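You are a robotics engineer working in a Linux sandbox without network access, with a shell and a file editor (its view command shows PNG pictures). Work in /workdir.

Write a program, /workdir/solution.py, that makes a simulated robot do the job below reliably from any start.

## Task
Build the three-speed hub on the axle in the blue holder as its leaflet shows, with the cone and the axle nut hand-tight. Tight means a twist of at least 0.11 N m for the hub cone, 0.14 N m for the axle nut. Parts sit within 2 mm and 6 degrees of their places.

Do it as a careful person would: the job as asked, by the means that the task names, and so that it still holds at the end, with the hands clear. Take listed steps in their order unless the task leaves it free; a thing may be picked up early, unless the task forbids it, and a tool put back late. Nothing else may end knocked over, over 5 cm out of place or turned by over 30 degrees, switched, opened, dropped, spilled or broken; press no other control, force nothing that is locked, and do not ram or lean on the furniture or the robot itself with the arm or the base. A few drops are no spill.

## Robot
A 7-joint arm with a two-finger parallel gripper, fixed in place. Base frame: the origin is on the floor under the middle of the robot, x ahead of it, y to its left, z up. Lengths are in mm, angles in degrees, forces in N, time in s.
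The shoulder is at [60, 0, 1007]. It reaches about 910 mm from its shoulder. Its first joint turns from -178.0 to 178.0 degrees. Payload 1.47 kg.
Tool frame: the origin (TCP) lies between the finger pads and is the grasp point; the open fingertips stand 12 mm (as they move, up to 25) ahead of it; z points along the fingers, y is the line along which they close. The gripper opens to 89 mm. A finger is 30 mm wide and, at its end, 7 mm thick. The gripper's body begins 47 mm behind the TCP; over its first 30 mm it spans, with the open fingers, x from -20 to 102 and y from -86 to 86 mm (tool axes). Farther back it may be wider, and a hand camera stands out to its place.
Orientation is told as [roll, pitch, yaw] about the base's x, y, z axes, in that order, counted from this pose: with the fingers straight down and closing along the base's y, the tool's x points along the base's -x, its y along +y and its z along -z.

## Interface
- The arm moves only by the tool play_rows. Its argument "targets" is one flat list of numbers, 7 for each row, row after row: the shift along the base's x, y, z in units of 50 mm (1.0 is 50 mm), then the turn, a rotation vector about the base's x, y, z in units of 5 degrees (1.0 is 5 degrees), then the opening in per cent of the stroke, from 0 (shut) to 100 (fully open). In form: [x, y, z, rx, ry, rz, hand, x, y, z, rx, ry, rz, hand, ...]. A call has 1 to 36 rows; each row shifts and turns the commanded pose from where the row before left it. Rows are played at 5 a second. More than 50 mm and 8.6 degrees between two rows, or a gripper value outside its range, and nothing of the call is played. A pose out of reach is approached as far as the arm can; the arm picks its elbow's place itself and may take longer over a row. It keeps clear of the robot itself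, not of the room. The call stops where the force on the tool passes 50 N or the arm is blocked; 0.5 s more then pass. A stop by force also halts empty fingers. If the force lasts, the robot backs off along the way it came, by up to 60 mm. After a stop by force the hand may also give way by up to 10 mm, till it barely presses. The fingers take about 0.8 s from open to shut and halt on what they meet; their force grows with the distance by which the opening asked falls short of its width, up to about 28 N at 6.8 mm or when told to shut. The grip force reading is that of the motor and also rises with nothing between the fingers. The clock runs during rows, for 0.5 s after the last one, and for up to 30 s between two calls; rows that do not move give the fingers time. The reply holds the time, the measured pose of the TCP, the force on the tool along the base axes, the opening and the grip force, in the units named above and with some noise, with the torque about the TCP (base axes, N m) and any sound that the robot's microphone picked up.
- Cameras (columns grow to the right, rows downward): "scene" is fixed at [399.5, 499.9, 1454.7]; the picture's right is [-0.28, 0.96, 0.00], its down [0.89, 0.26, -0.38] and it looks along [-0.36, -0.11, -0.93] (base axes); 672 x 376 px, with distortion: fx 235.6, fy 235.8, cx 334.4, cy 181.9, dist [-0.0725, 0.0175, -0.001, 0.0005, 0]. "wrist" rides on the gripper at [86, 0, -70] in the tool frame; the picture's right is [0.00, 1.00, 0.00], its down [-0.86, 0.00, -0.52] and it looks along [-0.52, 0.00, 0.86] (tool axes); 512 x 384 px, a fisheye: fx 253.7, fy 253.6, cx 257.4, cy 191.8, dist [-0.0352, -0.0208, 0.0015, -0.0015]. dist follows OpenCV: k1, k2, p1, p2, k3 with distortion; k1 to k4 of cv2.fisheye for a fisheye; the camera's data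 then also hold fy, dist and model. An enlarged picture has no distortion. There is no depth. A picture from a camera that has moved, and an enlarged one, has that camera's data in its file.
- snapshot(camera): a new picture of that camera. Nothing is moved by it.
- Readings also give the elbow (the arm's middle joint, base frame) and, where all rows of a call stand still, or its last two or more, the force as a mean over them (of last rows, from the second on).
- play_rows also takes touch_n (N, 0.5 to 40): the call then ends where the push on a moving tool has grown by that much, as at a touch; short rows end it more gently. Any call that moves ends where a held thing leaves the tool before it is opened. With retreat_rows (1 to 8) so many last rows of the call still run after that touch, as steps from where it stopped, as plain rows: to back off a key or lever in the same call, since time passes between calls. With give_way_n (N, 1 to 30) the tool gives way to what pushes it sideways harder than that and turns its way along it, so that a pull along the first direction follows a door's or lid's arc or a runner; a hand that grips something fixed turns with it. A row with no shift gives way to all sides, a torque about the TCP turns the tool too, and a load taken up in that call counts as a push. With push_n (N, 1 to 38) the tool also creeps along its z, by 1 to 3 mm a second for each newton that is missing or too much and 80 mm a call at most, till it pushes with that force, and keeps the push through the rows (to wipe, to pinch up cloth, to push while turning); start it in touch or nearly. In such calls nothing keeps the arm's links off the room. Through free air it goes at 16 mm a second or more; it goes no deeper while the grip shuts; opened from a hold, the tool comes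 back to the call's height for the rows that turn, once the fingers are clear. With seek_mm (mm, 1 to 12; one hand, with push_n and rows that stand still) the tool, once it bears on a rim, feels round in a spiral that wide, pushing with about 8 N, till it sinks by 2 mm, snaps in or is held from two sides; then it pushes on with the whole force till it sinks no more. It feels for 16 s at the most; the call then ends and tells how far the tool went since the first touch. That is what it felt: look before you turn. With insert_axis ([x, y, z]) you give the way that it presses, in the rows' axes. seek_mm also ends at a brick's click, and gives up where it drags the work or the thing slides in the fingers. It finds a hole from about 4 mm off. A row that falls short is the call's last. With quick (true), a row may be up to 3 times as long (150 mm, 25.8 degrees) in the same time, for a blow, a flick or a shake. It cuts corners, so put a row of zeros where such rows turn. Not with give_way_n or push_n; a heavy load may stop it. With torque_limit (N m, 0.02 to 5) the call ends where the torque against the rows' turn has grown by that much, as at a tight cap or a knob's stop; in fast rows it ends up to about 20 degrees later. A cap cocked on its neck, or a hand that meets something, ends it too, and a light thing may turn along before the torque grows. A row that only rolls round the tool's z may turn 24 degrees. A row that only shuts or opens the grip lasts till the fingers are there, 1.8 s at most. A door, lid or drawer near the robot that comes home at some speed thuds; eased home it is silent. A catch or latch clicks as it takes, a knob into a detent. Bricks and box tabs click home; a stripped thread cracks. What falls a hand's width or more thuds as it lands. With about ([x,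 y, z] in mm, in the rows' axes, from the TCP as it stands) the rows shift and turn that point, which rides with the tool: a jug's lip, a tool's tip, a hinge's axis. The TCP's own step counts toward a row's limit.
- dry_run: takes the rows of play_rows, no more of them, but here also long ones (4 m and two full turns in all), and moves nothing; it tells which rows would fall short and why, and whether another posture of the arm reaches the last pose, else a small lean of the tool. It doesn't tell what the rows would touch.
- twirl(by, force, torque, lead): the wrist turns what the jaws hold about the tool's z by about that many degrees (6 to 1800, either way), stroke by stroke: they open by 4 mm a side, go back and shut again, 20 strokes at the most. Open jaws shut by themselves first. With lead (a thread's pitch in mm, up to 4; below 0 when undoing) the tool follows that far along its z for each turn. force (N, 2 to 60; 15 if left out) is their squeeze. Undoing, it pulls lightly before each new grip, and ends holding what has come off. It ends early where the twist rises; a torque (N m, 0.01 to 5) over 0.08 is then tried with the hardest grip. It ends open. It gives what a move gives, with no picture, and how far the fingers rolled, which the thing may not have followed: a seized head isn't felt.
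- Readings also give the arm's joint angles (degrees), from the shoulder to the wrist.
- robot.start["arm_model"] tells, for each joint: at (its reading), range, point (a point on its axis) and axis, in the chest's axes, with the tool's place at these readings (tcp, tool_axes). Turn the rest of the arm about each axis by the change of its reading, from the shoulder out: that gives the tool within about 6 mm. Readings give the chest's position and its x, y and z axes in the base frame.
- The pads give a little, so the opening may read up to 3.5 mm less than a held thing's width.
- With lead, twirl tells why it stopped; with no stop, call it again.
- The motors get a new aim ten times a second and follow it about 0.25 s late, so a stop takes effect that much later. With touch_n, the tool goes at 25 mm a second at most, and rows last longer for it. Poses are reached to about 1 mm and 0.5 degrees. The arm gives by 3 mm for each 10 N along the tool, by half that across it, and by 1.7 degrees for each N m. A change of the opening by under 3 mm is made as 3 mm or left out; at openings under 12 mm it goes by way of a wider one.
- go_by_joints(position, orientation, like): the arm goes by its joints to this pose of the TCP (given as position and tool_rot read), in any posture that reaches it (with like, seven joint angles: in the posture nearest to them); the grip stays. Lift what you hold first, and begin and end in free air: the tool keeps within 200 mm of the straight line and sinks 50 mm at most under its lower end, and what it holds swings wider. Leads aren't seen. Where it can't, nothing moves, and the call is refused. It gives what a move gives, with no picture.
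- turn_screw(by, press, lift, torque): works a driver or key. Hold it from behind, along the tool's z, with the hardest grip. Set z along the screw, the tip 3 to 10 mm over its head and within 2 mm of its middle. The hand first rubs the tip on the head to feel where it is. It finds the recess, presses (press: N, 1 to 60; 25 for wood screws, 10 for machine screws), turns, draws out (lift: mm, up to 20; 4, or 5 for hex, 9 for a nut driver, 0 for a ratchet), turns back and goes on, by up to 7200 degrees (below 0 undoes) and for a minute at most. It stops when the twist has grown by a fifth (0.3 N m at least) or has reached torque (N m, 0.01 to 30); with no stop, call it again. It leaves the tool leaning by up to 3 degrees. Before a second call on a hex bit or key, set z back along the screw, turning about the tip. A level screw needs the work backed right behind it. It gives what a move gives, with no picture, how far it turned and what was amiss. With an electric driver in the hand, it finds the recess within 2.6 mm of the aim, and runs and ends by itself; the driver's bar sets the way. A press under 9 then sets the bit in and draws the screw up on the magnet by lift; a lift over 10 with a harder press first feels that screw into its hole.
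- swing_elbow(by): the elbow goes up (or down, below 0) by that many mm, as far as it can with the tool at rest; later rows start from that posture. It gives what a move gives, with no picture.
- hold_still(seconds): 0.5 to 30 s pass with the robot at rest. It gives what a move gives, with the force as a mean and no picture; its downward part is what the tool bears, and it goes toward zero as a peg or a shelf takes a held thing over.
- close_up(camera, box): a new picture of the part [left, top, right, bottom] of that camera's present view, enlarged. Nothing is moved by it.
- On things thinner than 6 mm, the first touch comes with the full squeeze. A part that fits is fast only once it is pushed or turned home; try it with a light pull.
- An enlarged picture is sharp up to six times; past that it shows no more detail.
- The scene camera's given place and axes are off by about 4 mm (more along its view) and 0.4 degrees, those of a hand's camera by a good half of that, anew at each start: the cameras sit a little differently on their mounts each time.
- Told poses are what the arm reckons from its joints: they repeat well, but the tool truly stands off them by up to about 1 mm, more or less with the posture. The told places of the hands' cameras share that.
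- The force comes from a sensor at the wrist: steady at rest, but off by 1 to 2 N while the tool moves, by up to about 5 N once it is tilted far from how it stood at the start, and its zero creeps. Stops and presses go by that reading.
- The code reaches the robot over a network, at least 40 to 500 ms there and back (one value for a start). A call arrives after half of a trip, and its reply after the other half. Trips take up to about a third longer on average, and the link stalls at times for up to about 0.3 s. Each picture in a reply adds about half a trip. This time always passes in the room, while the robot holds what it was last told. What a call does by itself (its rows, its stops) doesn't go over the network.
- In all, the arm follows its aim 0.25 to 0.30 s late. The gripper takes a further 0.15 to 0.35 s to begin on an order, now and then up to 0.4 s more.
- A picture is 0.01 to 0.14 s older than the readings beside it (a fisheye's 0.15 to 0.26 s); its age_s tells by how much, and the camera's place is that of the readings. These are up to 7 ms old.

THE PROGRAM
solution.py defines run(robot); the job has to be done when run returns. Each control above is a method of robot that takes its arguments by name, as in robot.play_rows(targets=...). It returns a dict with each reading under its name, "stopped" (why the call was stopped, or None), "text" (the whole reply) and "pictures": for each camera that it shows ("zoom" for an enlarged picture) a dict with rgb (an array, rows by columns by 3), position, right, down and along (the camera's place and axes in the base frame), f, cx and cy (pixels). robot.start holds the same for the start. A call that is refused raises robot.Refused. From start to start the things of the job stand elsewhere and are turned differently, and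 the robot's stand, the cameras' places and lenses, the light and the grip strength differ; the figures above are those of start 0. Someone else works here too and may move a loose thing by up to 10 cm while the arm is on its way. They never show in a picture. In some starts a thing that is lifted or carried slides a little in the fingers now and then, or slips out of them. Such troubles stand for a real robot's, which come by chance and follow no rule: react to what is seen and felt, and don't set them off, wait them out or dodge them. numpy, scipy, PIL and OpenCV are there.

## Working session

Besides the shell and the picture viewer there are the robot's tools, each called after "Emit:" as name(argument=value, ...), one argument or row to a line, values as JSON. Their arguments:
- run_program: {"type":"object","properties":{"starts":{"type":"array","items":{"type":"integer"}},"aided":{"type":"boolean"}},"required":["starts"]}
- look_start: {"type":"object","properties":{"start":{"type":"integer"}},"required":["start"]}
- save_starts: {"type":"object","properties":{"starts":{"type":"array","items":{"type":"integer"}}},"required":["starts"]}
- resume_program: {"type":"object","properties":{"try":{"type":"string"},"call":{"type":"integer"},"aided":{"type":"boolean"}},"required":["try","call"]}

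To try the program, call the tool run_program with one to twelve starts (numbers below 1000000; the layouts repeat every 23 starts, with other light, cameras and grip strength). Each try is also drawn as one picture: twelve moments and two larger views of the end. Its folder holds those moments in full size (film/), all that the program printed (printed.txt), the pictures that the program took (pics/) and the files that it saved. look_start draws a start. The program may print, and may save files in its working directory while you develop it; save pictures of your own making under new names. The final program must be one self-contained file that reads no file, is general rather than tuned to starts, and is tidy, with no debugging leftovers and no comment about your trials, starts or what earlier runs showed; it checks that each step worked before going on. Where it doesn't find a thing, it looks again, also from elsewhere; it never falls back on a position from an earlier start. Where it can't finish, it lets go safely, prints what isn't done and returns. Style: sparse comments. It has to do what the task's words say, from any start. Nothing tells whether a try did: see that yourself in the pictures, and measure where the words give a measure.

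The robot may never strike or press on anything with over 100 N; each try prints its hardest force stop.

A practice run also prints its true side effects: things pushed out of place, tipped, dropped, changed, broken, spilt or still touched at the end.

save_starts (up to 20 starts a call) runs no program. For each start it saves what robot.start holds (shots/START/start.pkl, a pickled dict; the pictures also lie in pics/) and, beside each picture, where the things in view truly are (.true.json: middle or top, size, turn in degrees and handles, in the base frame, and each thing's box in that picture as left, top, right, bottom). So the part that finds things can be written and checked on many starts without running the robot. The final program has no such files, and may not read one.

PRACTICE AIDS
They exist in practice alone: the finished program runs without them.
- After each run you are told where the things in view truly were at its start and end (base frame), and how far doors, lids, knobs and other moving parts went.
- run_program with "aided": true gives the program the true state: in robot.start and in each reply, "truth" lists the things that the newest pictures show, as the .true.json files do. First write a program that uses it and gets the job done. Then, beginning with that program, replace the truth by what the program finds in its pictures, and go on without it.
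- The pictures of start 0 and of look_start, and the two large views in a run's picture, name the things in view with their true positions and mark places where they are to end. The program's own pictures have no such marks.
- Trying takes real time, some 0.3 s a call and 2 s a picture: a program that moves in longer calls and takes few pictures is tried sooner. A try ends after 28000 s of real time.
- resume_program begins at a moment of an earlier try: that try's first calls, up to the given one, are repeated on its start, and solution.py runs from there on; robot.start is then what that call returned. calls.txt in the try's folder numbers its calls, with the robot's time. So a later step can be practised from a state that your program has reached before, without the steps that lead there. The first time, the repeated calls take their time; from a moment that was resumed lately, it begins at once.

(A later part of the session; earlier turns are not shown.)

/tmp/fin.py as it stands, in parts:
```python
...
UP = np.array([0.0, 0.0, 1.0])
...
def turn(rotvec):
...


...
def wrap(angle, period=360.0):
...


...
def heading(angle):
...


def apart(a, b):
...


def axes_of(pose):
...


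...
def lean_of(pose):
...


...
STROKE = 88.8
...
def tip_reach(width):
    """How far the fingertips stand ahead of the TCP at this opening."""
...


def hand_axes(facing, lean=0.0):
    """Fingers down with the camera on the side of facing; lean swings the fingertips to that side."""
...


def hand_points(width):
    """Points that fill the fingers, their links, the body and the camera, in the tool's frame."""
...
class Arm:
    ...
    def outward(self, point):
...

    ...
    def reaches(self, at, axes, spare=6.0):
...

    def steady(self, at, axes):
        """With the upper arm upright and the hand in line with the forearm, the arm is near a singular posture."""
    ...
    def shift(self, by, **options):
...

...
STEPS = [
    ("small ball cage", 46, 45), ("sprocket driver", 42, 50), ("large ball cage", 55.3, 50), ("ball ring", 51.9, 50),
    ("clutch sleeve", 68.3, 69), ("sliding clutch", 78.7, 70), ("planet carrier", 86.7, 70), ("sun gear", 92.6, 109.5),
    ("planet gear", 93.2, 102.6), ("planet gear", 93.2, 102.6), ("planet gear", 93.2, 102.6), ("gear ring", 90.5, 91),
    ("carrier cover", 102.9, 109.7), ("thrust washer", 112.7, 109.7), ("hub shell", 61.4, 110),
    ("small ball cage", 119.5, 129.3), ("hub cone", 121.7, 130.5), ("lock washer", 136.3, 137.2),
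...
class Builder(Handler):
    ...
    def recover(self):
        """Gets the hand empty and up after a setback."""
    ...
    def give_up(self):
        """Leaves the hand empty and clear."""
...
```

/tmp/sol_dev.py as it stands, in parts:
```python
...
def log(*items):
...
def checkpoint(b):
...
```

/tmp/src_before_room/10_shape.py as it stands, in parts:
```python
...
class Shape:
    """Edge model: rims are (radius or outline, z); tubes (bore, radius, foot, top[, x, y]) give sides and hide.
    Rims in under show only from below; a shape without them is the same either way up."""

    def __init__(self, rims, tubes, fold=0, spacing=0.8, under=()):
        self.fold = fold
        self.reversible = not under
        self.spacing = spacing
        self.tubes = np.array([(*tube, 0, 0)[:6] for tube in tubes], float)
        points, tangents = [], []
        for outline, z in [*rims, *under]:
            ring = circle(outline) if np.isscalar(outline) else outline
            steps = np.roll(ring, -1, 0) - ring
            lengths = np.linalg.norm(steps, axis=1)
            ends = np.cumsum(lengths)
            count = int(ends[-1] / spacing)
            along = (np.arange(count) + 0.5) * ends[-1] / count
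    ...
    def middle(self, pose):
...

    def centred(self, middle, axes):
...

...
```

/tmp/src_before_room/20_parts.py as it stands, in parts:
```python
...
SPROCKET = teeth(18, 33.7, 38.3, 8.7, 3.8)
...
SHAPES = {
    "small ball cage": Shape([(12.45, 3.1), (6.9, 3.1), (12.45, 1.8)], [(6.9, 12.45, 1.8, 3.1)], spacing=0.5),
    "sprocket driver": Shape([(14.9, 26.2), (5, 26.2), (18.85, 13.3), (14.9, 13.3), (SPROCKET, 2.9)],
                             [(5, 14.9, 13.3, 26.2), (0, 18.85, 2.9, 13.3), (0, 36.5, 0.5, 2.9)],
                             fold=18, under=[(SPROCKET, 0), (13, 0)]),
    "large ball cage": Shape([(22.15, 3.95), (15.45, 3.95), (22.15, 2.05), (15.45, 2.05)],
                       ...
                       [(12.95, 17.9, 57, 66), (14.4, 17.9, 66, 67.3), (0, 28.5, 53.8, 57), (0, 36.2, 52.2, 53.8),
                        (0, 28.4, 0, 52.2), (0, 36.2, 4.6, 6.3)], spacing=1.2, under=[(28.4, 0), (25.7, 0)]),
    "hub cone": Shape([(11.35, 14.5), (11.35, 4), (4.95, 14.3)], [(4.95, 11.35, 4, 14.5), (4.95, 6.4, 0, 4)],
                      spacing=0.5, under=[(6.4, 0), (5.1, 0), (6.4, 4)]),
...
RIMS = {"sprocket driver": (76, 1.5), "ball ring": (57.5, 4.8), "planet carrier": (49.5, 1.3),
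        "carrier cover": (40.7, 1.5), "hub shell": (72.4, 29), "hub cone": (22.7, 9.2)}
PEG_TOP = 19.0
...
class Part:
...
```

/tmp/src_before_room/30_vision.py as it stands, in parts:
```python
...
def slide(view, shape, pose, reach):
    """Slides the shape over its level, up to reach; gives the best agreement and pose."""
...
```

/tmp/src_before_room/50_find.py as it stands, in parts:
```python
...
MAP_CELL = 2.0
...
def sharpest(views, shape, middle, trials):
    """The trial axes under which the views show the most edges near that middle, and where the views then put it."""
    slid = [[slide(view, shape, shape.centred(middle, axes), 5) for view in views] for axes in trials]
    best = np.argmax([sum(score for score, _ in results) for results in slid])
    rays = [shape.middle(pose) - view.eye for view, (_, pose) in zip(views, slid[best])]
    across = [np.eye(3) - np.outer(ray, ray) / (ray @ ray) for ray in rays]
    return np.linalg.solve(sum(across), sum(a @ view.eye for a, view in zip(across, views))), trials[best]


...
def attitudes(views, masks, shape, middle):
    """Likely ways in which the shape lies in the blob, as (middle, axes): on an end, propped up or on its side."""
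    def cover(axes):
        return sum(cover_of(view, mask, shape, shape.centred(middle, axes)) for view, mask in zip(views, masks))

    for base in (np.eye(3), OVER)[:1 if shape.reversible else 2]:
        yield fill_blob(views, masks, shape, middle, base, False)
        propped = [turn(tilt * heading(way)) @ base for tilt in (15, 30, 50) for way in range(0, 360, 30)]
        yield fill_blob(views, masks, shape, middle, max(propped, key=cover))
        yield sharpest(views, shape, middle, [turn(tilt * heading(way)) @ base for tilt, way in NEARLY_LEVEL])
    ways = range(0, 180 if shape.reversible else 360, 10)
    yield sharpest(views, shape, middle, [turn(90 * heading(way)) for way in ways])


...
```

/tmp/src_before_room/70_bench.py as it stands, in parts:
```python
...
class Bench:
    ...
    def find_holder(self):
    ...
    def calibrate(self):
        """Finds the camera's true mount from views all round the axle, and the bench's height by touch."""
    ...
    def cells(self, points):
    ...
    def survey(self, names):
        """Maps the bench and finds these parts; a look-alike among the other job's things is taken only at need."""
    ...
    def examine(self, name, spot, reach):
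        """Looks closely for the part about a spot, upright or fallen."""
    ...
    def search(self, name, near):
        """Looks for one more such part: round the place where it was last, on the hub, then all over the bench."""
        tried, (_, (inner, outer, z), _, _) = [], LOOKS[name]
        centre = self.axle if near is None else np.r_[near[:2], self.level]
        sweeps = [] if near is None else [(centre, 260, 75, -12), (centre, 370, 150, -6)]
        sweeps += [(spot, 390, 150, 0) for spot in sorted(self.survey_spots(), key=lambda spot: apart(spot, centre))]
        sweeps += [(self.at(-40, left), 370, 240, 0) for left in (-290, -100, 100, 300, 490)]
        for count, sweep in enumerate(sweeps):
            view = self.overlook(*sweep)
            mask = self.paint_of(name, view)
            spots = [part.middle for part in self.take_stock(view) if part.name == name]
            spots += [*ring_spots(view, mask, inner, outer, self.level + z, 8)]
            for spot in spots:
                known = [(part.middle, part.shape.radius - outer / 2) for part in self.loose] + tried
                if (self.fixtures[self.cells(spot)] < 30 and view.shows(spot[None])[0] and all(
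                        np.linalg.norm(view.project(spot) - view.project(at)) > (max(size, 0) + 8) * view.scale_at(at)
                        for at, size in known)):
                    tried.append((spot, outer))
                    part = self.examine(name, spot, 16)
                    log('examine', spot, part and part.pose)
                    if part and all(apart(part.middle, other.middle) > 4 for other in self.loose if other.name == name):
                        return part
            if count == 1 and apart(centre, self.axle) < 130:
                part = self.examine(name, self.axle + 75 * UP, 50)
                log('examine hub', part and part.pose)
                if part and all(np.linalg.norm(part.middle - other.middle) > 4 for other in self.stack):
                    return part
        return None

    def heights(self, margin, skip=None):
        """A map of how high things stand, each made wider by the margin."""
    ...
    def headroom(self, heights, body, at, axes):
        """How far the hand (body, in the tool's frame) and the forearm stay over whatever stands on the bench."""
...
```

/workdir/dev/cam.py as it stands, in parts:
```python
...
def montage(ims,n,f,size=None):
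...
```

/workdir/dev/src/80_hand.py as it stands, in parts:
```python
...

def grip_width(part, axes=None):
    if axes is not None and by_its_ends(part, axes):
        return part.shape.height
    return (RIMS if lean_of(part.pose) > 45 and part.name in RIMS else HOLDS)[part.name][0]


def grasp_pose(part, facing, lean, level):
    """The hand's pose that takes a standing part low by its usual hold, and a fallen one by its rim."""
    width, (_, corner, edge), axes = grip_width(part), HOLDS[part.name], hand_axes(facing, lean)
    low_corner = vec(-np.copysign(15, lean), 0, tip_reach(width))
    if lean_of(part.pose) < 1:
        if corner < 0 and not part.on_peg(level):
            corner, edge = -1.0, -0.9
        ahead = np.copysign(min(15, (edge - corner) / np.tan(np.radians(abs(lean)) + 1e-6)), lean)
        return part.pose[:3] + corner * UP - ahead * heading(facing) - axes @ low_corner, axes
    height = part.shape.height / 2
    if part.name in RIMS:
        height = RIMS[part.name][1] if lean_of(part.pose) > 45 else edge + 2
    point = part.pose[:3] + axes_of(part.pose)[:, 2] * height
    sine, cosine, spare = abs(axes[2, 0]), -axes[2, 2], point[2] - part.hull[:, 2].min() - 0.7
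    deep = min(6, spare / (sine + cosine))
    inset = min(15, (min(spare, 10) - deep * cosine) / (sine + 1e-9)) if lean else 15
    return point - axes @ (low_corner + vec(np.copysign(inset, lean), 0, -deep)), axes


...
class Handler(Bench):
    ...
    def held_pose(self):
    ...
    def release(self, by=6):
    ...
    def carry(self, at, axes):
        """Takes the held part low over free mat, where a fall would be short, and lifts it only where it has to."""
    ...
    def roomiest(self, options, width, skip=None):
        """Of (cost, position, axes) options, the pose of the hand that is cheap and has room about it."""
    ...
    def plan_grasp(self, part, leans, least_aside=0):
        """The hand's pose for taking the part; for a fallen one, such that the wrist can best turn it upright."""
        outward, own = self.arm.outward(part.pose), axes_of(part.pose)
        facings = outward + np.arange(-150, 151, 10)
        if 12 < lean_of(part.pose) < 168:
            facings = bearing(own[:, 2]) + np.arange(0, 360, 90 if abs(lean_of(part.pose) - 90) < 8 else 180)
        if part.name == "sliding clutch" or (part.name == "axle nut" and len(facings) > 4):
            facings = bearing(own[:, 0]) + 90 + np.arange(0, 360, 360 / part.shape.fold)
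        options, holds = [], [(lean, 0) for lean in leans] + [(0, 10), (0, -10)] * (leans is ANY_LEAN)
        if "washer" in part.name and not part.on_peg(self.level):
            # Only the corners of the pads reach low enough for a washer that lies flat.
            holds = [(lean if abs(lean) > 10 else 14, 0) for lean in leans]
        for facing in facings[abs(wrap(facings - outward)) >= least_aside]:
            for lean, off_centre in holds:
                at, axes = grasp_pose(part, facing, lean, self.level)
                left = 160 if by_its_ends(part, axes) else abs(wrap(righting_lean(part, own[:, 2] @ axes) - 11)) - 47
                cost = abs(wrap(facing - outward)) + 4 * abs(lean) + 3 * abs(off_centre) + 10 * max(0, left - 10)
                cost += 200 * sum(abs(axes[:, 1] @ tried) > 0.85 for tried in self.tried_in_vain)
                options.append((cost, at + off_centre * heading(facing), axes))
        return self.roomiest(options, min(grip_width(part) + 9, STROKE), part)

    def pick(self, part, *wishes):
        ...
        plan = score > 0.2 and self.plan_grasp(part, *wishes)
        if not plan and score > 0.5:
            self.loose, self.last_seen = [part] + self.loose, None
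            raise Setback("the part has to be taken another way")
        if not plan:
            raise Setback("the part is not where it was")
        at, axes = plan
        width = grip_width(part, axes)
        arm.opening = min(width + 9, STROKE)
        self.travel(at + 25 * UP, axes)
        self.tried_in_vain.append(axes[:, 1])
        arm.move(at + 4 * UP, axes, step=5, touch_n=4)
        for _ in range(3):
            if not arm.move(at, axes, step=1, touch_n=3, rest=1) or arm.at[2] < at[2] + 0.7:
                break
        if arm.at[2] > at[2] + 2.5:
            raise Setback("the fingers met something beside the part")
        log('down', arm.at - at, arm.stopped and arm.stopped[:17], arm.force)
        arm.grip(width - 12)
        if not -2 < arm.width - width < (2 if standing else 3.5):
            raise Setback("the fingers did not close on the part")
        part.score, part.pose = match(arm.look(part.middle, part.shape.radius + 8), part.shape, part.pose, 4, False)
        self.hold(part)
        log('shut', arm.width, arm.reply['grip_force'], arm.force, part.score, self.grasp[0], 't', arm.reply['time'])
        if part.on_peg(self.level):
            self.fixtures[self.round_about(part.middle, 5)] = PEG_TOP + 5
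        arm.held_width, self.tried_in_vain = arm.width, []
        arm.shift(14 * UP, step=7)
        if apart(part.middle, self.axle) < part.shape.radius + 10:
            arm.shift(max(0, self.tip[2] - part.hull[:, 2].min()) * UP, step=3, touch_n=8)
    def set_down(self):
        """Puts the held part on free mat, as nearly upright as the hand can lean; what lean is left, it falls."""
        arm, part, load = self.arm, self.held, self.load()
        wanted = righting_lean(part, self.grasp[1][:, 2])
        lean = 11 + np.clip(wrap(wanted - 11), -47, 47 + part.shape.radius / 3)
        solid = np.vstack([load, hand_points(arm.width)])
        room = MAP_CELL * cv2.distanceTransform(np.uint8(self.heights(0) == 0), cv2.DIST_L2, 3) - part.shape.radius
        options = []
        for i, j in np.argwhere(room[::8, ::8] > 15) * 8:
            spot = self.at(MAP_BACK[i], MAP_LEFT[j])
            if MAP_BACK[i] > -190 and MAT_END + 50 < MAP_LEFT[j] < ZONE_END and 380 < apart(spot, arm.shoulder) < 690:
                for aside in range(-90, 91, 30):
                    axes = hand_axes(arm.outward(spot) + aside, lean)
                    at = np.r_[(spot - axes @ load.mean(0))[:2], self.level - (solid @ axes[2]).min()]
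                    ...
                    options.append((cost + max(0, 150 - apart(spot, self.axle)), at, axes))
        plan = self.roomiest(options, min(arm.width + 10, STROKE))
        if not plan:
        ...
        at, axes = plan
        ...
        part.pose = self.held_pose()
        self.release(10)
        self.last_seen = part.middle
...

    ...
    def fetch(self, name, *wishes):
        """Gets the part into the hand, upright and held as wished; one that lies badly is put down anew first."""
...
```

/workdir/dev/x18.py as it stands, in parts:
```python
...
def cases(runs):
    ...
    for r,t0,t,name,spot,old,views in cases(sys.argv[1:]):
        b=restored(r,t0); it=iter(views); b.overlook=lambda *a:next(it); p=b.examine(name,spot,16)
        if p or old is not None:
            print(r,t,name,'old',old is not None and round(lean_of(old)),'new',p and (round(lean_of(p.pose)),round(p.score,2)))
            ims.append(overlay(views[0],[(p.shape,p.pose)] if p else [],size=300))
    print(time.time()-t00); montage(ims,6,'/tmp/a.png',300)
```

```bash
cd /workdir/dev; cp -r src src_049; python3 - <<'EOF'
def sub(p,a,b):
    p='src/'+p; s=open(p).read(); assert s.count(a)==1,(p,a,s.count(a)); open(p,'w').write(s.replace(a,b))
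sub('10_shape.py','''    Rims in under show only from below; a shape without them is the same either way up."""

    def __init__(self, rims, tubes, fold=0, spacing=0.8, under=()):
        self.fold = fold
''','''    Rims in under show only from below; a shape without them is the same either way up.
    Tipped over, it comes to lie at one of the leans in rests."""

    def __init__(self, rims, tubes, fold=0, spacing=0.8, under=(), rests=(90,)):
        self.fold = fold
        self.rests = rests
''')
sub('20_parts.py','fold=18, under=[(SPROCKET, 0), (13, 0)]),','fold=18, under=[(SPROCKET, 0), (13, 0)], rests=(90, 135)),')
sub('20_parts.py','''(0, 36.2, 4.6, 6.3)], spacing=1.2, under=[(28.4, 0), (25.7, 0)]),''','''(0, 36.2, 4.6, 6.3)],
                       spacing=1.2, under=[(28.4, 0), (25.7, 0)], rests=(90, 143.6)),''')
sub('20_parts.py','"hub shell": (72.4, 29)','"hub shell": (56.8, 29.2)')
sub('50_find.py','''    yield sharpest(views, shape, middle, [turn(90 * heading(way)) for way in ways])
''','''    for lean in shape.rests:
        yield sharpest(views, shape, middle, [turn(lean * heading(way)) for way in ways])
''')
sub('50_find.py','''    slid = [[slide(view, shape, shape.centred(middle, axes), 5) for view in views] for axes in trials]
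''','''    reach = max(5, shape.height / 4)
    slid = [[slide(view, shape, shape.centred(middle, axes), reach) for view in views] for axes in trials]
''')
sub('70_bench.py','part = self.examine(name, spot, 16)','part = self.examine(name, spot, max(16, SHAPES[name].height / 2))')
sub('80_hand.py','''def grip_width(part, axes=None):''','''def by_its_barrel(part):
    return part.name == "hub shell" and lean_of(part.pose) > 45


def spread(part):
    """How much wider than their grip the fingers have to be to come and go."""
    return 25 if by_its_barrel(part) else 9


def grip_width(part, axes=None):''')
sub('80_hand.py','''    height = part.shape.height / 2
    if part.name in RIMS:
        height = RIMS[part.name][1] if lean_of(part.pose) > 45 else edge + 2
    point = part.pose[:3] + axes_of(part.pose)[:, 2] * height
''','''    height, axis = part.shape.height / 2, axes_of(part.pose)[:, 2]
    if part.name in RIMS:
        height = RIMS[part.name][1] if lean_of(part.pose) > 45 else edge + 2
    point, slant = part.pose[:3] + axis * height, axis @ axes[:, 2]
    if by_its_barrel(part):
        # The fingers pass midway between the flanges, and go in less deep the more they slant.
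        return point + 14 * slant * axis + (8 - 17 * abs(slant) - tip_reach(width)) * axes[:, 2], axes
''')
sub('80_hand.py','''        for facing in facings[abs(wrap(facings - outward)) >= least_aside]:
            for lean, off_centre in holds:
                at, axes = grasp_pose(part, facing, lean, self.level)
''','''        elif by_its_barrel(part):
            holds = [(lean, 0) for lean in (*leans, 66)]
        for facing in facings[abs(wrap(facings - outward)) >= least_aside]:
            for lean, off_centre in holds:
                at, axes = grasp_pose(part, facing, lean, self.level)
                if by_its_barrel(part) and abs(own[:, 2] @ axes[:, 0]) < 0.89:
                    continue
''')
sub('80_hand.py','return self.roomiest(options, min(grip_width(part) + 9, STROKE), part)','return self.roomiest(options, grip_width(part) + spread(part), part)')
sub('80_hand.py','        arm.opening = min(width + 9, STROKE)\n','        arm.opening = width + spread(part)\n')
sub('80_hand.py','''        if not -2 < arm.width - width < (2 if standing else 3.5):
''','''        if not -2 < arm.width - width < (2 if standing else 3.5):
            arm.opening = width + spread(part)
''')
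sub('80_hand.py','''        arm, part, load = self.arm, self.held, self.load()
        wanted =''','''        arm, part, load, gap = self.arm, self.held, self.load(), spread(self.held) + 1
        wanted =''')
sub('80_hand.py','min(arm.width + 10, STROKE))','min(arm.width + gap, STROKE))')
sub('80_hand.py','self.release(10)','self.release(gap)')
EOF
cat > t_drop3.py <<'EOF'
def run(robot):
    b = Builder(robot); arm = b.arm
    b.find_holder(); b.calibrate(); b.survey([s[0] for s in STEPS])
    Builder.carrier = lambda self: Part("planet carrier", np.zeros(6))
    rng = np.random.default_rng(int(abs(b.axle[0] * 100)))
    names = ["hub shell", "sprocket driver", "planet carrier", "ball ring", "carrier cover", "hub shell"]
    for name in names:
        b.last_seen, b.setbacks, b.tried_in_vain = None, 0, []
        high = rng.uniform(12, 25)
        try:
            log('STEP', name, high, checkpoint(b))
            dropped = False
            for attempt in range(5):
                try:
                    b.fetch(name, [0] if dropped else [-50, -44], 0 if dropped else 30)
                    if dropped:
                        b.set_down(); print(name, 'ok', attempt, end='; '); break
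                    room = MAP_CELL * cv2.distanceTransform(np.uint8(b.heights(0) == 0), cv2.DIST_L2, 3) - b.held.shape.radius
                    load = b.load(); solid = np.vstack([load, hand_points(arm.width)]); best = None
                    for k in range(1500):
                        spot = b.at(rng.uniform(-150, 60), rng.uniform(-220, 300)); axes = hand_axes(arm.outward(spot) + rng.choice([-70, -40, 40, 70]), 72)
                        at = np.r_[(spot - axes @ load.mean(0))[:2], b.level + high - (solid @ axes[2]).min()]
                        r = room[b.cells(spot)]
                        if (best is None or r > best[0]) and apart(spot, b.axle) > 85 and apart(spot, arm.shoulder) < 700 and arm.reaches(at, axes, 20) and arm.steady(at, axes) and b.headroom(b.heights(10), hand_points(80), at, axes) > 8: best = r, at, axes
                    b.carry(*best[1:])
                    dropped = True
                    log('LET GO', b.held_pose(), lean_of(b.held_pose()))
                    b.last_seen = b.held.shape.middle(b.held_pose()); b.release(25); arm.shift(90 * UP, step=10)
                    log('SETBACK let go', checkpoint(b))
                except Setback as s:
                    log('SETBACK', s, arm.at - b.axle, arm.width, arm.stopped, checkpoint(b))
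                    b.recover()
            else: print(name, 'FAILED', end='; ')
        except Trouble as t:
            print(name, dropped, 'TROUBLE', t, end='; '); log('TROUBLE', t); b.give_up()
            if dropped: break
EOF
python3 build.py; timeout 500 python3 mock.py 036_start24 | tail -3; python3 final.py /tmp/fin.py; python3 build.py t_drop3.py; sed -n '/^def slide/,/^def adjust/p;/^def right_way_up/,/^$/p;/^def match/,/^$/p' src/30_vision.py
```

```text
The hub cone stands a twist of 0.16 N m.
The axle nut stands a twist of 0.22 N m.
ok 340 calls 705 s sim 17 s cpu
1821 lines
def slide(view, shape, pose, reach):
    """Slides the shape over its level, up to reach; gives the best agreement and pose."""
    _, pixels, normals = view.outline(shape, pose)
    if len(pixels) < 20:
        return 0.0, pose
    middle = pose[:3] + axes_of(pose)[:, 2] * shape.points[:, 2].mean()
    shrink = view.shrink_at(middle)
    span = int(np.ceil(reach * view.scale_at(middle) / shrink))
    field = np.pad(view.field(shrink).transpose(2, 0, 1), ((0, 0), (span, span + 1), (span, span + 1)))
    size = 2 * span + 1
    total = np.zeros((size, size), np.float32)
    for (u, v), (a, b) in zip(np.rint(pixels / shrink).astype(int).tolist(), doubled(normals).tolist()):
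        total += a * field[0, v:v + size, u:u + size] + b * field[1, v:v + size, u:u + size]
    v, u = np.unravel_index(total.argmax(), total.shape)
    moved = pose.copy()
    moved[:3] += view.on_level(view.project(middle) + shrink * vec(u - span, v - span), middle[2]) - middle
    return float(total[v, u]) / len(pixels), moved


def adjust(sightings, start, slack, place, reaches=(0.7, 0.5, 0.35, 0.25, 0.25)):
def match(view, shape, pose, reach, any_yaw=True, slack=(3, 3, 0, 5, 0, 0)):
    trials = yaw_trials(shape, pose) if any_yaw else [pose]
    return refine([view], shape, best_of(slide(view, shape, trial, reach) for trial in trials)[1], slack)

def right_way_up(view, shape, pose, score):
    return shape.reversible or match(view, shape, shape.upturned(pose), 6)[0] < score - 0.1
```

Emit:
run_program(
  starts=[96,95,98,90],
)

```text
start 96: the program ran to its end; ended at 768 s after 316 calls; force stops 6, the hardest at 58 N; side effects: none; picture: runs/050_start96/film.png
truly, at the start (base frame, mm): small ball cage middle [45.0, 554.0, 761.0], turned -46.0 degrees; sprocket driver middle [239.0, 766.0, 753.0], turned 48.0 degrees; large ball cage middle [113.0, 720.0, 743.0], turned 104.0 degrees; ball ring middle [384.0, 352.0, 747.0], turned -158.0 degrees; clutch sleeve middle [323.0, 270.0, 745.0], turned -44.0 degrees; sliding clutch middle [231.0, 550.0, 744.0], turned -9.0 degrees; planet carrier middle [207.0, 654.0, 751.0], turned 53.0 degrees; sun gear middle [97.0, 655.0, 744.0], turned 72.0 degrees; planet gear middle [429.0, 525.0, 744.0], turned -112.0 degrees; planet gear middle [513.0, 209.0, 744.0], turned 151.0 degrees; planet gear middle [269.0, 583.0, 744.0], turned 78.0 degrees; gear ring middle [300.0, 420.0,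 746.0], turned -175.0 degrees; carrier cover middle [682.0, 415.0, 745.0], turned -73.0 degrees; thrust washer middle [109.0, 488.0, 760.0], turned -46.0 degrees; hub shell middle [480.0, 429.0, 774.0], turned -85.0 degrees; small ball cage middle [77.0, 521.0, 761.0], turned -46.0 degrees
truly, at the end (base frame, mm): small ball cage middle [45.0, 554.0, 761.0], turned -46.0 degrees; sprocket driver middle [498.0, 396.0, 753.0], turned -52.0 degrees; large ball cage middle [113.0, 720.0, 743.0], turned 104.0 degrees; ball ring middle [475.0, 361.0, 757.0], turned -52.0 degrees; clutch sleeve middle [323.0, 270.0, 745.0], turned -44.0 degrees; sliding clutch middle [231.0, 550.0, 744.0], turned -9.0 degrees; planet carrier middle [217.0, 668.0, 751.0], turned 127.0 degrees; sun gear middle [97.0, 655.0, 744.0], turned 72.0 degrees; planet gear middle [429.0, 525.0, 744.0], turned -112.0 degrees; planet gear middle [513.0, 209.0, 744.0], turned 151.0 degrees; planet gear middle [269.0, 583.0, 744.0], turned 78.0 degrees; gear ring middle [300.0, 420.0, 746.0], turned -175.0 degrees; carrier cover middle [682.0, 415.0, 745.0], turned -73.0 degrees; thrust washer middle [109.0, 488.0, 760.0], turned -46.0 degrees; hub shell middle [401.0, 214.0, 774.0], turned 85.0 degrees; small ball cage middle [77.0, 521.0, 761.0], turned -46.0 degrees
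hub shell ok 1; sprocket driver False TROUBLE the arm does not get to its aim; planet carrier ok 3; ball ring True TROUBLE the ball ring was not found;

start 95: the program ran to its end; ended at 472 s after 185 calls; force stops 0; side effects: none; picture: runs/050_start95/film.png
truly, at the start (base frame, mm): small ball cage middle [442.0, 428.0, 761.0], turned -92.0 degrees; sprocket driver middle [560.0, 537.0, 753.0], turned -176.0 degrees; large ball cage middle [487.0, 217.0, 743.0], turned 39.0 degrees; ball ring middle [617.0, 320.0, 747.0], turned 108.0 degrees; clutch sleeve middle [548.0, 386.0, 745.0], turned 175.0 degrees; sliding clutch middle [702.0, 375.0, 744.0], turned -112.0 degrees; planet carrier middle [693.0, 453.0, 751.0], turned 1.0 degrees; sun gear middle [506.0, 383.0, 744.0], turned 22.0 degrees; planet gear middle [446.0, 26.0, 744.0], turned 152.0 degrees; planet gear middle [380.0, 240.0, 744.0], turned 3.0 degrees; planet gear middle [529.0, -18.0, 744.0], turned -179.0 degrees; gear ring middle [600.0, 58.0, 746.0], turned -39.0 degrees; carrier cover middle [695.0, 225.0, 745.0], turned -67.0 degrees; thrust washer middle [439.0, 336.0, 760.0], turned -92.0 degrees; hub shell middle [453.0, 100.0, 774.0], turned -25.0 degrees; small ball cage middle [440.0, 382.0, 761.0], turned -92.0 degrees
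truly, at the end (base frame, mm): small ball cage middle [442.0, 428.0, 761.0], turned -92.0 degrees; sprocket driver middle [554.0, 476.0, 760.0], turned -60.0 degrees; large ball cage middle [487.0, 217.0, 743.0], turned 39.0 degrees; ball ring middle [617.0, 320.0, 747.0], turned 108.0 degrees; clutch sleeve middle [548.0, 386.0, 745.0], turned 175.0 degrees; sliding clutch middle [702.0, 375.0, 744.0], turned -112.0 degrees; planet carrier middle [693.0, 453.0, 751.0], turned 1.0 degrees; sun gear middle [506.0, 383.0, 744.0], turned 22.0 degrees; planet gear middle [446.0, 26.0, 744.0], turned 152.0 degrees; planet gear middle [380.0, 240.0, 744.0], turned 3.0 degrees; planet gear middle [529.0, -18.0, 744.0], turned -179.0 degrees; gear ring middle [600.0, 58.0, 746.0], turned -39.0 degrees; carrier cover middle [695.0, 225.0, 745.0], turned -67.0 degrees; thrust washer middle [439.0, 336.0, 760.0], turned -92.0 degrees; hub shell middle [466.0, 112.0, 774.0], turned 129.0 degrees; small ball cage middle [440.0, 382.0, 761.0], turned -92.0 degrees
hub shell ok 1; sprocket driver True TROUBLE the sprocket driver was not found;

start 98: the program ran to its end; ended at 1449 s after 587 calls; force stops 0; side effects: none; picture: runs/050_start98/film.png
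truly, at the start (base frame, mm): small ball cage middle [362.0, 403.0, 761.0], turned -94.0 degrees; sprocket driver middle [494.0, 493.0, 753.0], turned 12.0 degrees; large ball cage middle [386.0, 193.0, 743.0], turned -82.0 degrees; ball ring middle [539.0, 315.0, 747.0], turned 139.0 degrees; clutch sleeve middle [483.0, 54.0, 745.0], turned 73.0 degrees; sliding clutch middle [636.0, 466.0, 744.0], turned -93.0 degrees; planet carrier middle [385.0, 478.0, 751.0], turned 64.0 degrees; sun gear middle [619.0, 271.0, 744.0], turned -4.0 degrees; planet gear middle [465.0, 121.0, 744.0], turned -59.0 degrees; planet gear middle [459.0, 219.0, 744.0], turned -132.0 degrees; planet gear middle [332.0, 104.0, 744.0], turned -125.0 degrees; gear ring middle [468.0, -28.0, 746.0], turned 75.0 degrees; carrier cover middle [408.0, 103.0, 745.0], turned -130.0 degrees; thrust washer middle [355.0, 311.0, 760.0], turned -94.0 degrees; hub shell middle [576.0, -72.0, 774.0], turned -136.0 degrees; small ball cage middle [358.0, 357.0, 761.0], turned -94.0 degrees
truly, at the end (base frame, mm): small ball cage middle [362.0, 403.0, 761.0], turned -94.0 degrees; sprocket driver middle [494.0, 525.0, 760.0], turned -174.0 degrees; large ball cage middle [386.0, 193.0, 743.0], turned -82.0 degrees; ball ring middle [513.0, 369.0, 747.0], turned -56.0 degrees; clutch sleeve middle [483.0, 54.0, 745.0], turned 73.0 degrees; sliding clutch middle [636.0, 466.0, 744.0], turned -93.0 degrees; planet carrier middle [449.0, 498.0, 751.0], turned 19.0 degrees; sun gear middle [619.0, 271.0, 744.0], turned -4.0 degrees; planet gear middle [465.0, 121.0, 744.0], turned -59.0 degrees; planet gear middle [459.0, 219.0, 744.0], turned -132.0 degrees; planet gear middle [332.0, 104.0,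 744.0], turned -125.0 degrees; gear ring middle [468.0, -28.0, 746.0], turned 75.0 degrees; carrier cover middle [545.0, 466.0, 745.0], turned 148.0 degrees; thrust washer middle [355.0, 311.0, 760.0], turned -94.0 degrees; hub shell middle [590.0, 20.0, 777.0], turned 134.0 degrees; small ball cage middle [358.0, 357.0, 761.0], turned -94.0 degrees
hub shell ok 1; sprocket driver FAILED; planet carrier ok 3; ball ring ok 3; carrier cover ok 1; hub shell True TROUBLE the hub shell was not found;

start 90: the program ran to its end; ended at 551 s after 177 calls; force stops 0; side effects: none; picture: runs/050_start90/film.png
truly, at the start (base frame, mm): small ball cage middle [590.0, 94.0, 761.0], turned -117.0 degrees; sprocket driver middle [479.0, -124.0, 753.0], turned -135.0 degrees; large ball cage middle [773.0, -103.0, 743.0], turned 68.0 degrees; ball ring middle [643.0, -81.0, 747.0], turned 105.0 degrees; sliding clutch middle [744.0, 68.0, 744.0], turned -12.0 degrees; planet carrier middle [797.0, -13.0, 751.0], turned 18.0 degrees; planet gear middle [408.0, -167.0, 744.0], turned 174.0 degrees; planet gear middle [441.0, -210.0, 744.0], turned 2.0 degrees; planet gear middle [380.0, -200.0, 744.0], turned -105.0 degrees; gear ring middle [340.0, -137.0, 746.0], turned 52.0 degrees; carrier cover middle [571.0, -306.0, 745.0], turned 126.0 degrees; thrust washer middle [548.0, 12.0, 760.0], turned -117.0 degrees; hub shell middle [472.0, -390.0, 774.0], turned -54.0 degrees; small ball cage middle [569.0, 53.0, 761.0], turned -117.0 degrees; hub cone middle [433.0, -37.0, 747.0], turned 94.0 degrees; axle nut middle [354.0, -323.0, 744.0], turned 97.0 degrees
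truly, at the end (base frame, mm): small ball cage middle [590.0, 94.0, 761.0], turned -117.0 degrees; sprocket driver middle [475.0, -111.0, 760.0], turned -58.0 degrees; large ball cage middle [773.0, -103.0, 743.0], turned 68.0 degrees; ball ring middle [643.0, -81.0, 747.0], turned 105.0 degrees; clutch sleeve middle [861.0, 48.0, 745.0], turned 108.0 degrees; sliding clutch middle [744.0, 68.0, 744.0], turned -12.0 degrees; planet carrier middle [797.0, -13.0, 751.0], turned 18.0 degrees; sun gear middle [679.0, -141.0, 744.0], turned -93.0 degrees; planet gear middle [408.0, -167.0, 744.0], turned 174.0 degrees; planet gear middle [380.0, -200.0, 744.0], turned -105.0 degrees; gear ring middle [340.0, -137.0, 746.0], turned 52.0 degrees; carrier cover middle [571.0, -306.0, 745.0], turned 126.0 degrees; thrust washer middle [548.0, 12.0, 760.0], turned -117.0 degrees; hub shell middle [458.0, -336.0, 774.0], turned 132.0 degrees; small ball cage middle [569.0, 53.0, 761.0], turned -117.0 degrees; lock washer middle [528.0, -29.0, 760.0], turned -117.0 degrees
hub shell ok 1; sprocket driver True TROUBLE the sprocket driver was not found;
```

```bash
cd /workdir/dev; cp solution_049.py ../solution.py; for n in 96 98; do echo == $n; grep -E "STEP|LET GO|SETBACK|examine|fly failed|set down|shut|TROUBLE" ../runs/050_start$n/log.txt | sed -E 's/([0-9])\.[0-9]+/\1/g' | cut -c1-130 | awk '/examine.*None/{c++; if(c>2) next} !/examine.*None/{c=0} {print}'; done
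```

```text
== 96
STEP hub shell 17 t=67
shut 36 25 [-2 3 4] 0 [56 -0 66] t 100
LET GO [422 260 821 97 110 -34] 116
SETBACK let go t=114
examine [412 238 795] [424 266 776 0 84 -29]
shut 56 25 [-0 0 2] 0 [-18 -0 29] t 150
set down [382 223 769] 65 65 [0 1 2] [57 24 7 141 -82 69 164]
shut 35 26 [-0 0 3] 0 [0 -0 82] t 181
set down [400 215 823] -0 -0 [0 0 -0] [57 1 -25 141 1 37 0]
STEP sprocket driver 13 t=192
shut 30 25 [1 -1 0] 0 [24 -0 35] t 214
fly failed stopped in row 17: the force on the tool passed its limit at 58 N (the readings are from after the stop); the commanded
SETBACK the arm does not get to its aim [24 59 68] 30 the force on the tool passed its limit at 50 N (the readings are from after 
fly failed stopped in row 2: the force on the tool passed its limit at 50 N (the readings are from after the stop); the commanded 
TROUBLE the arm does not get to its aim
set down [489 399 789] -43 -36 [0 -0 -1] [64 55 -18 67 -12 81 -47]
STEP planet carrier 16 t=242
fly failed None [459 422 925] [210 652 807] [59 67 -20 21 -5 120 -43]
SETBACK the arm does not get to its aim [-7 -172 380] 73 None t=250
shut 49 25 [-2 4 2] 0 [11 -0 26] t 268
LET GO [212 672 789 131 70 -92] 116
SETBACK let go t=282
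examine [240 711 744] [240 711 740 38 0 0]
shut 49 25 [0 -0 1] 0 [-14 -0 23] t 306
SETBACK the part slipped from the fingers [-138 196 42] 37 stopped in row 5: the held thing left the tool; the commanded pose is n
examine [236 703 751] [237 704 740 36 0 0]
shut 49 26 [0 -0 1] 0 [-10 -0 23] t 332
set down [218 674 765] 5 5 [-0 0 0] [75 53 1 71 -1 48 0]
shut 49 25 [0 0 1] 0 [-1 -0 23] t 354
set down [216 667 764] 0 0 [-0 0 -0] [75 57 2 63 -2 59 0]
STEP ball ring 15 t=365
SETBACK the fingers met something beside the part [34 -123 44] 66 stopped in row 3: the force on the tool changed by as much as wa
examine [383 353 748] [383 353 740 0 0 0]
SETBACK the fingers met something beside the part [35 -123 44] 66 stopped in row 3: the force on the tool changed by as much as wa
examine [383 353 748] [383 353 740 0 0 0]
shut 57 25 [-2 3 3] 0 [15 -0 22] t 432
LET GO [471 350 793 22 1 -115] 116
SETBACK let go t=445
examine [436 349 752] [436 350 755 -26 174 -41]
shut 58 25 [0 3 1] 0 [-6 3 20] t 475
set down [431 361 782] 144 67 [0 0 -2] [132 86 -66 144 -1 -26 100]
examine [472 361 752] None
examine [487 398 752] None
TROUBLE the ball ring was not found
== 98
STEP hub shell 12 t=55
shut 35 27 [-0 0 0] 0 [55 0 66] t 84
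LET GO [617 4 816 75 71 -91] 115
SETBACK let go t=98
examine [599 -10 795] [622 10 776 -1 55 -70]
shut 56 28 [0 -0 0] 0 [-19 -0 29] t 128
set down [558 41 770] 65 65 [0 0 0] [6 25 12 140 -128 59 163]
shut 35 28 [0 -0 2] 0 [-0 0 82] t 155
set down [575 33 823] 0 0 [-0 0 0] [-16 21 21 116 -10 44 7]
STEP sprocket driver 12 t=165
shut 30 27 [-0 -0 0] 0 [25 0 36] t 177
LET GO [486 433 796 138 115 -9] 115
SETBACK let go t=192
examine [483 423 743] [487 431 769 14 134 -0]
SETBACK the fingers did not close on the part [-52 247 40] 73 None t=233
examine [485 423 743] [488 432 769 10 134 -5]
SETBACK the fingers did not close on the part [-51 244 40] 73 None t=270
examine [486 422 743] [488 431 769 10 134 -5]
SETBACK the fingers did not close on the part [-51 245 40] 73 None t=309
examine [486 421 743] [489 431 769 10 134 -5]
SETBACK the fingers did not close on the part [-51 246 40] 73 None t=347
STEP planet carrier 18 t=350
SETBACK the fingers met something beside the part [-152 289 43] 58 stopped in row 5: the force on the tool changed by as much as w
examine [385 477 751] [385 477 740 93 0 0]
shut 49 27 [0 1 1] 0 [9 0 27] t 390
LET GO [493 468 788 64 -43 -106] 115
SETBACK let go t=401
examine [484 396 744] None
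examine [447 490 744] [450 494 764 101 133 56]
SETBACK the part is not where it was [-87 304 80] 74 None t=435
examine [451 489 744] [451 492 762 119 119 67]
shut 48 28 [-0 -0 0] 0 [5 -0 15] t 469
set down [428 500 763] 100 66 [-0 1 -0] [111 65 -51 100 -39 34 126]
examine [441 498 751] [441 498 740 48 0 0]
shut 49 27 [-0 0 0] 0 [-0 0 22] t 502
set down [449 498 763] 0 0 [0 0 0] [51 45 0 84 0 49 0]
STEP ball ring 19 t=511
shut 57 27 [-0 -0 -0] 0 [17 1 21] t 523
LET GO [539 364 800 -125 -61 -98] 116
SETBACK let go t=537
examine [520 370 752] None
examine [486 396 752] None
fly failed None [223 92 852] [245 -30 852] [14 -68 23 181 23 63 4]
SETBACK the arm does not get to its aim [-113 19 379] 82 None t=663
examine [521 371 752] [528 369 768 103 -87 -105]
shut 58 27 [0 -0 0] 0 [-0 0 16] t 691
set down [505 367 763] 101 67 [0 -0 8] [-39 88 68 133 3 -24 -99]
examine [510 365 748] [510 365 740 0 0 0]
SETBACK the fingers met something beside the part [-28 180 27] 66 stopped in row 5: the force on the tool changed by as much as wa
examine [510 365 748] [510 367 740 0 0 0]
shut 57 27 [-0 -0 3] 0 [-0 0 24] t 742
set down [512 369 765] -0 -0 [0 -0 1] [39 36 0 100 0 43 29]
STEP carrier cover 18 t=752
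shut 20 27 [-0 0 0] 0 [15 0 29] t 765
LET GO [555 448 794 -64 4 -115] 115
SETBACK let go t=778
examine [574 447 745] [574 447 740 54 0 0]
shut 20 28 [-1 0 1] 0 [-0 0 28] t 798
set down [545 465 768] -0 -0 [0 0 -0] [42 54 1 68 -1 57 1]
STEP hub shell 15 t=807
shut 36 28 [-1 -0 2] 0 [55 0 67] t 820
LET GO [611 37 818 -169 76 -87] 116
SETBACK let go t=832
examine [591 21 795] None
examine [678 127 795] None
fly failed None [151 -106 895] [228 274 895] [-34 -93 -16 179 -16 89 -4]
SETBACK the arm does not get to its aim [-206 -503 379] 60 None t=1126
examine [591 22 795] None
examine [682 128 795] None
TROUBLE the hub shell was not found
```

```bash
cd /workdir/dev; for n in 95 90; do echo == $n; sed -n '/STEP sprocket/,$p' ../runs/050_start$n/log.txt | grep -E "LET GO|SETBACK|examine|fallen" | sed -E 's/([0-9]{2})\.[0-9]+/\1/g' | cut -c1-100 | head -22; done; grep "fly failed" ../runs/050_start96/log.txt | sed -E 's/stopped.*one//' | cut -c1-200; sed -i 's/p=b.examine(name,spot,16)/p=b.examine(name,spot,max(16,SHAPES[name].height\/2))/; s/if p or old is not None:/if True:/' x18.py; python3 - <<'EOF'
from x18 import *
ims=[]
for r,t0,t,name,spot,old,views in cases(['050_start95','050_start90','050_start96','050_start98']):
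    if old is None:
        print(r,t0,t,name,spot)
        for v in views:
            im=v.rgb[::-1,::-1].copy(); cv2.putText(im,r[-2:]+' '+str(t),(5,30),0,1,(255,255,0),2); ims.append(im)
montage(ims[::2][:40],8,'/tmp/a.png',200)
EOF
```

```text
== 95
LET GO [564 476 794 41 -50 -104] 115
SETBACK let go t=196
  fallen 0.03 0.64 0.76 [547 483 769 13 0.16 -0.20]
  fallen 0.05 0.77 0.82 [548 485 767 7.04 -31 15]
  fallen 0.07 0.44 0.78 [551 482 746 9.81 -7.02 -6.75]
  fallen 0.03 0.58 0.70 [548 490 781 34 173 46]
  fallen 0.24 0.83 0.92 [549 489 769 -21 127 -44]
  fallen 0.04 0.53 0.75 [546 488 773 168 16 169]
  fallen 0.07 0.31 0.88 [548 475 776 1.40 -87 14]
  fallen 0.36 0.78 0.93 [549 488 768 16 125 -46]
  fallen 0.09 0.42 0.73 [546 492 753 0.16 1.13 -0.03]
examine [544 479 743] [549 488 770 16 125 -46]
SETBACK the fingers did not close on the part [-41 296 39] 73 None t=225
  fallen 0.01 0.64 0.75 [556 481 771 17 0.12 -0.13]
  fallen 0.03 0.72 0.80 [554 479 767 19 -20 18]
  fallen 0.05 0.55 0.80 [557 478 750 15 -9.89 0.50]
  fallen 0.04 0.62 0.73 [558 479 776 -45 -155 89]
  fallen 0.18 0.82 0.90 [558 483 769 -76 102 -92]
  fallen 0.03 0.56 0.70 [560 483 779 -162 1.55 -171]
  fallen 0.07 0.21 0.87 [541 478 770 9.25 -17 88]
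  fallen 0.05 0.59 0.87 [560 484 771 1.33 126 -46]
  fallen 0.06 0.46 0.76 [557 485 744 1.99 1.58 0.12]
== 90
LET GO [484 -126 802 -83 -95 -65] 115
SETBACK let go t=240
  fallen 0.02 0.53 0.57 [473 -116 772 6.44 0.77 0.55]
  fallen 0.06 0.50 0.71 [469 -103 754 6.74 53 21]
  fallen 0.06 0.34 0.65 [473 -108 733 13 6.69 7.39]
  fallen 0.02 0.51 0.56 [474 -116 778 -98 96 -151]
  fallen 0.31 0.74 0.80 [471 -119 768 -40 -121 54]
  fallen 0.04 0.40 0.59 [470 -113 772 91 119 120]
  fallen 0.05 0.26 0.70 [482 -100 756 12 77 -44]
  fallen 0.13 0.47 0.73 [474 -123 765 20 -116 66]
  fallen 0.02 0.24 0.55 [484 -108 746 19 0.08 0.24]
examine [470 -114 742] [471 -119 769 -40 -121 54]
SETBACK the fingers did not close on the part [-111 63 40] 73 None t=276
  fallen 0.03 0.52 0.57 [473 -116 771 2.53 0.40 0.56]
  fallen 0.04 0.57 0.62 [474 -112 763 6.48 27 10]
  fallen 0.10 0.36 0.58 [470 -119 751 0.75 -0.06 -0.34]
  fallen 0.02 0.52 0.55 [474 -116 779 -5.64 177 -24]
  fallen 0.06 0.56 0.60 [473 -119 774 -49 -139 69]
  fallen 0.04 0.43 0.61 [472 -113 767 -171 -6.63 170]
  fallen 0.04 0.11 0.60 [467 -127 771 8.51 -77 45]
  fallen 0.13 0.49 0.73 [475 -122 763 16 -127 47]
  fallen 0.06 0.39 0.57 [471 -120 758 0.01 -0.07 -0.11]
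fly failed  [380.70 539.20 800.60] [511.11 341.77 784.14] [47.30 37.80 7.20 95.90 28.10 42.70 -90.90]
fly failed  [379.60 536.90 815.50] [489.23 399.88 803.24] [47.60 36.70 6.50 94.60 26.30 46.40 -87.40]
fly failed None [459.20 422.90 925.10] [210.78 652.85 807.58] [59.80 67.90 -20.00 21.50 -5.80 120.30 -43.70]
050_start95 225.0 239.9 sprocket driver [551.27 475.31 743.5 ]
050_start95 225.0 261.6 sprocket driver [353.6  664.11 743.5 ]
050_start95 225.0 273.0 sprocket driver [250.74 545.83 743.5 ]
050_start95 225.0 282.7 sprocket driver [322.74 499.54 743.5 ]
050_start95 225.0 304.6 sprocket driver [775.19 644.94 743.5 ]
050_start95 225.0 315.8 sprocket driver [734.05 668.08 743.5 ]
050_start95 225.0 339.9 sprocket driver [322.82 144.9  743.5 ]
050_start95 225.0 350.0 sprocket driver [271.4  260.61 743.5 ]
050_start95 225.0 359.3 sprocket driver [320.25 276.04 743.5 ]
050_start95 225.0 380.2 sprocket driver [ 320.94 -113.81  743.5 ]
050_start95 225.0 390.3 sprocket driver [323.51 -34.1  743.5 ]
050_start95 225.0 399.9 sprocket driver [323.51  12.19 743.5 ]
050_start95 225.0 415.8 sprocket driver [754.31  99.29 743.5 ]
050_start90 276.4 291.7 sprocket driver [ 471.1 -114.6  742.6]
050_start90 276.4 311.2 sprocket driver [ 312.91 -121.25  742.6 ]
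050_start90 276.4 323.7 sprocket driver [330.91 -51.82 742.6 ]
050_start90 276.4 336.7 sprocket driver [369.48  94.75 742.6 ]
050_start90 276.4 348.9 sprocket driver [444.06  61.33 742.6 ]
050_start90 276.4 395.3 sprocket driver [ 186.21 -204.36  742.6 ]
050_start90 276.4 442.4 sprocket driver [757.28 324.62 742.6 ]
050_start90 276.4 457.3 sprocket driver [610.7 226.9 742.6]
050_start90 276.4 468.9 sprocket driver [590.13 304.05 742.6 ]
050_start90 276.4 487.7 sprocket driver [1050.12    5.68  742.6 ]
050_start96 445.5 503.9 ball ring [472.98 361.15 752.7 ]
050_start96 445.5 522.4 ball ring [487.02 398.68 752.7 ]
050_start96 445.5 537.6 ball ring [208.55 293.2  752.7 ]
050_start96 445.5 545.2 ball ring [264.55 207.2  752.7 ]
050_start96 445.5 566.0 ball ring [171.18 295.26 752.7 ]
050_start96 445.5 589.4 ball ring [ 80.78 386.04 752.7 ]
050_start96 445.5 600.4 ball ring [-43.22 404.04 752.7 ]
050_start96 445.5 622.2 ball ring [-152.71  506.55  752.7 ]
050_start96 445.5 631.6 ball ring [-52.71 516.55 752.7 ]
050_start96 445.5 654.8 ball ring [204.4 351.9 752.7]
050_start96 445.5 663.8 ball ring [394.4  79.9 752.7]
050_start96 445.5 684.8 ball ring [110.14 197.7  752.7 ]
050_start96 445.5 706.1 ball ring [ 69.19 293.76 752.7 ]
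050_start96 445.5 726.2 ball ring [128.13 338.84 752.7 ]
050_start96 445.5 748.2 ball ring [-78.88 549.34 752.7 ]
050_start96 445.5 758.8 ball ring [-92.88 479.34 752.7 ]
050_start98 401.0 412.2 planet carrier [484.78 396.63 744.5 ]
050_start98 537.6 547.7 ball ring [520.44 370.15 752.5 ]
050_start98 537.6 554.8 ball ring [486.44 396.15 752.5 ]
050_start98 537.6 588.4 ball ring [474.33 523.67 752.5 ]
050_start98 537.6 595.2 ball ring [658.33 559.67 752.5 ]
050_start98 537.6 608.1 ball ring [280.65 273.91 752.5 ]
050_start98 537.6 617.0 ball ring [218.65 251.91 752.5 ]
050_start98 537.6 630.9 ball ring [341.77 560.96 752.5 ]
050_start98 537.6 649.3 ball ring [281.21 143.12 752.5 ]
050_start98 832.3 839.1 hub shell [591.57  21.89 795.5 ]
050_start98 832.3 855.2 hub shell [678.74 127.95 795.5 ]
050_start98 832.3 884.7 hub shell [ 292.88 -101.13  795.5 ]
050_start98 832.3 897.1 hub shell [300.59  27.44 795.5 ]
050_start98 832.3 906.0 hub shell [295.45 114.87 795.5 ]
050_start98 832.3 922.5 hub shell [290.59 167.21 795.5 ]
050_start98 832.3 934.6 hub shell [254.59 244.35 795.5 ]
050_start98 832.3 964.7 hub shell [490.28 522.15 795.5 ]
050_start98 832.3 976.7 hub shell [713.99 632.73 795.5 ]
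050_start98 832.3 992.8 hub shell [677.99 661.01 795.5 ]
050_start98 832.3 1006.2 hub shell [657.42 437.3  795.5 ]
050_start98 832.3 1025.6 hub shell [322.93 644.02 795.5 ]
050_start98 832.3 1037.9 hub shell [286.93 520.6  795.5 ]
050_start98 832.3 1049.5 hub shell [245.78 548.88 795.5 ]
050_start98 832.3 1076.2 hub shell [674.37  27.03 795.5 ]
050_start98 832.3 1093.1 hub shell [674.37  78.45 795.5 ]
050_start98 832.3 1111.4 hub shell [ 216.66 -119.55  795.5 ]
050_start98 1126.6 1136.4 hub shell [591.77  22.07 795.5 ]
050_start98 1126.6 1152.5 hub shell [682.04 128.54 795.5 ]
050_start98 1126.6 1182.4 hub shell [ 287.69 -100.83  795.5 ]
050_start98 1126.6 1195.2 hub shell [295.41 112.6  795.5 ]
050_start98 1126.6 1206.4 hub shell [295.41  40.6  795.5 ]
050_start98 1126.6 1220.4 hub shell [296.14 164.09 795.5 ]
050_start98 1126.6 1232.4 hub shell [288.42 256.67 795.5 ]
050_start98 1126.6 1261.8 hub shell [490.57 522.5  795.5 ]
050_start98 1126.6 1273.8 hub shell [678.29 663.93 795.5 ]
050_start98 1126.6 1286.0 hub shell [714.29 633.07 795.5 ]
050_start98 1126.6 1301.4 hub shell [657.71 435.07 795.5 ]
050_start98 1126.6 1323.6 hub shell [321.38 640.25 795.5 ]
050_start98 1126.6 1335.4 hub shell [287.95 514.25 795.5 ]
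050_start98 1126.6 1357.7 hub shell [674.18  26.65 795.5 ]
050_start98 1126.6 1373.5 hub shell [679.32  80.65 795.5 ]
050_start98 1126.6 1391.4 hub shell [ 216.47 -119.92  795.5 ]
050_start98 1126.6 1438.4 hub shell [600.94 614.38 795.5 ]
```

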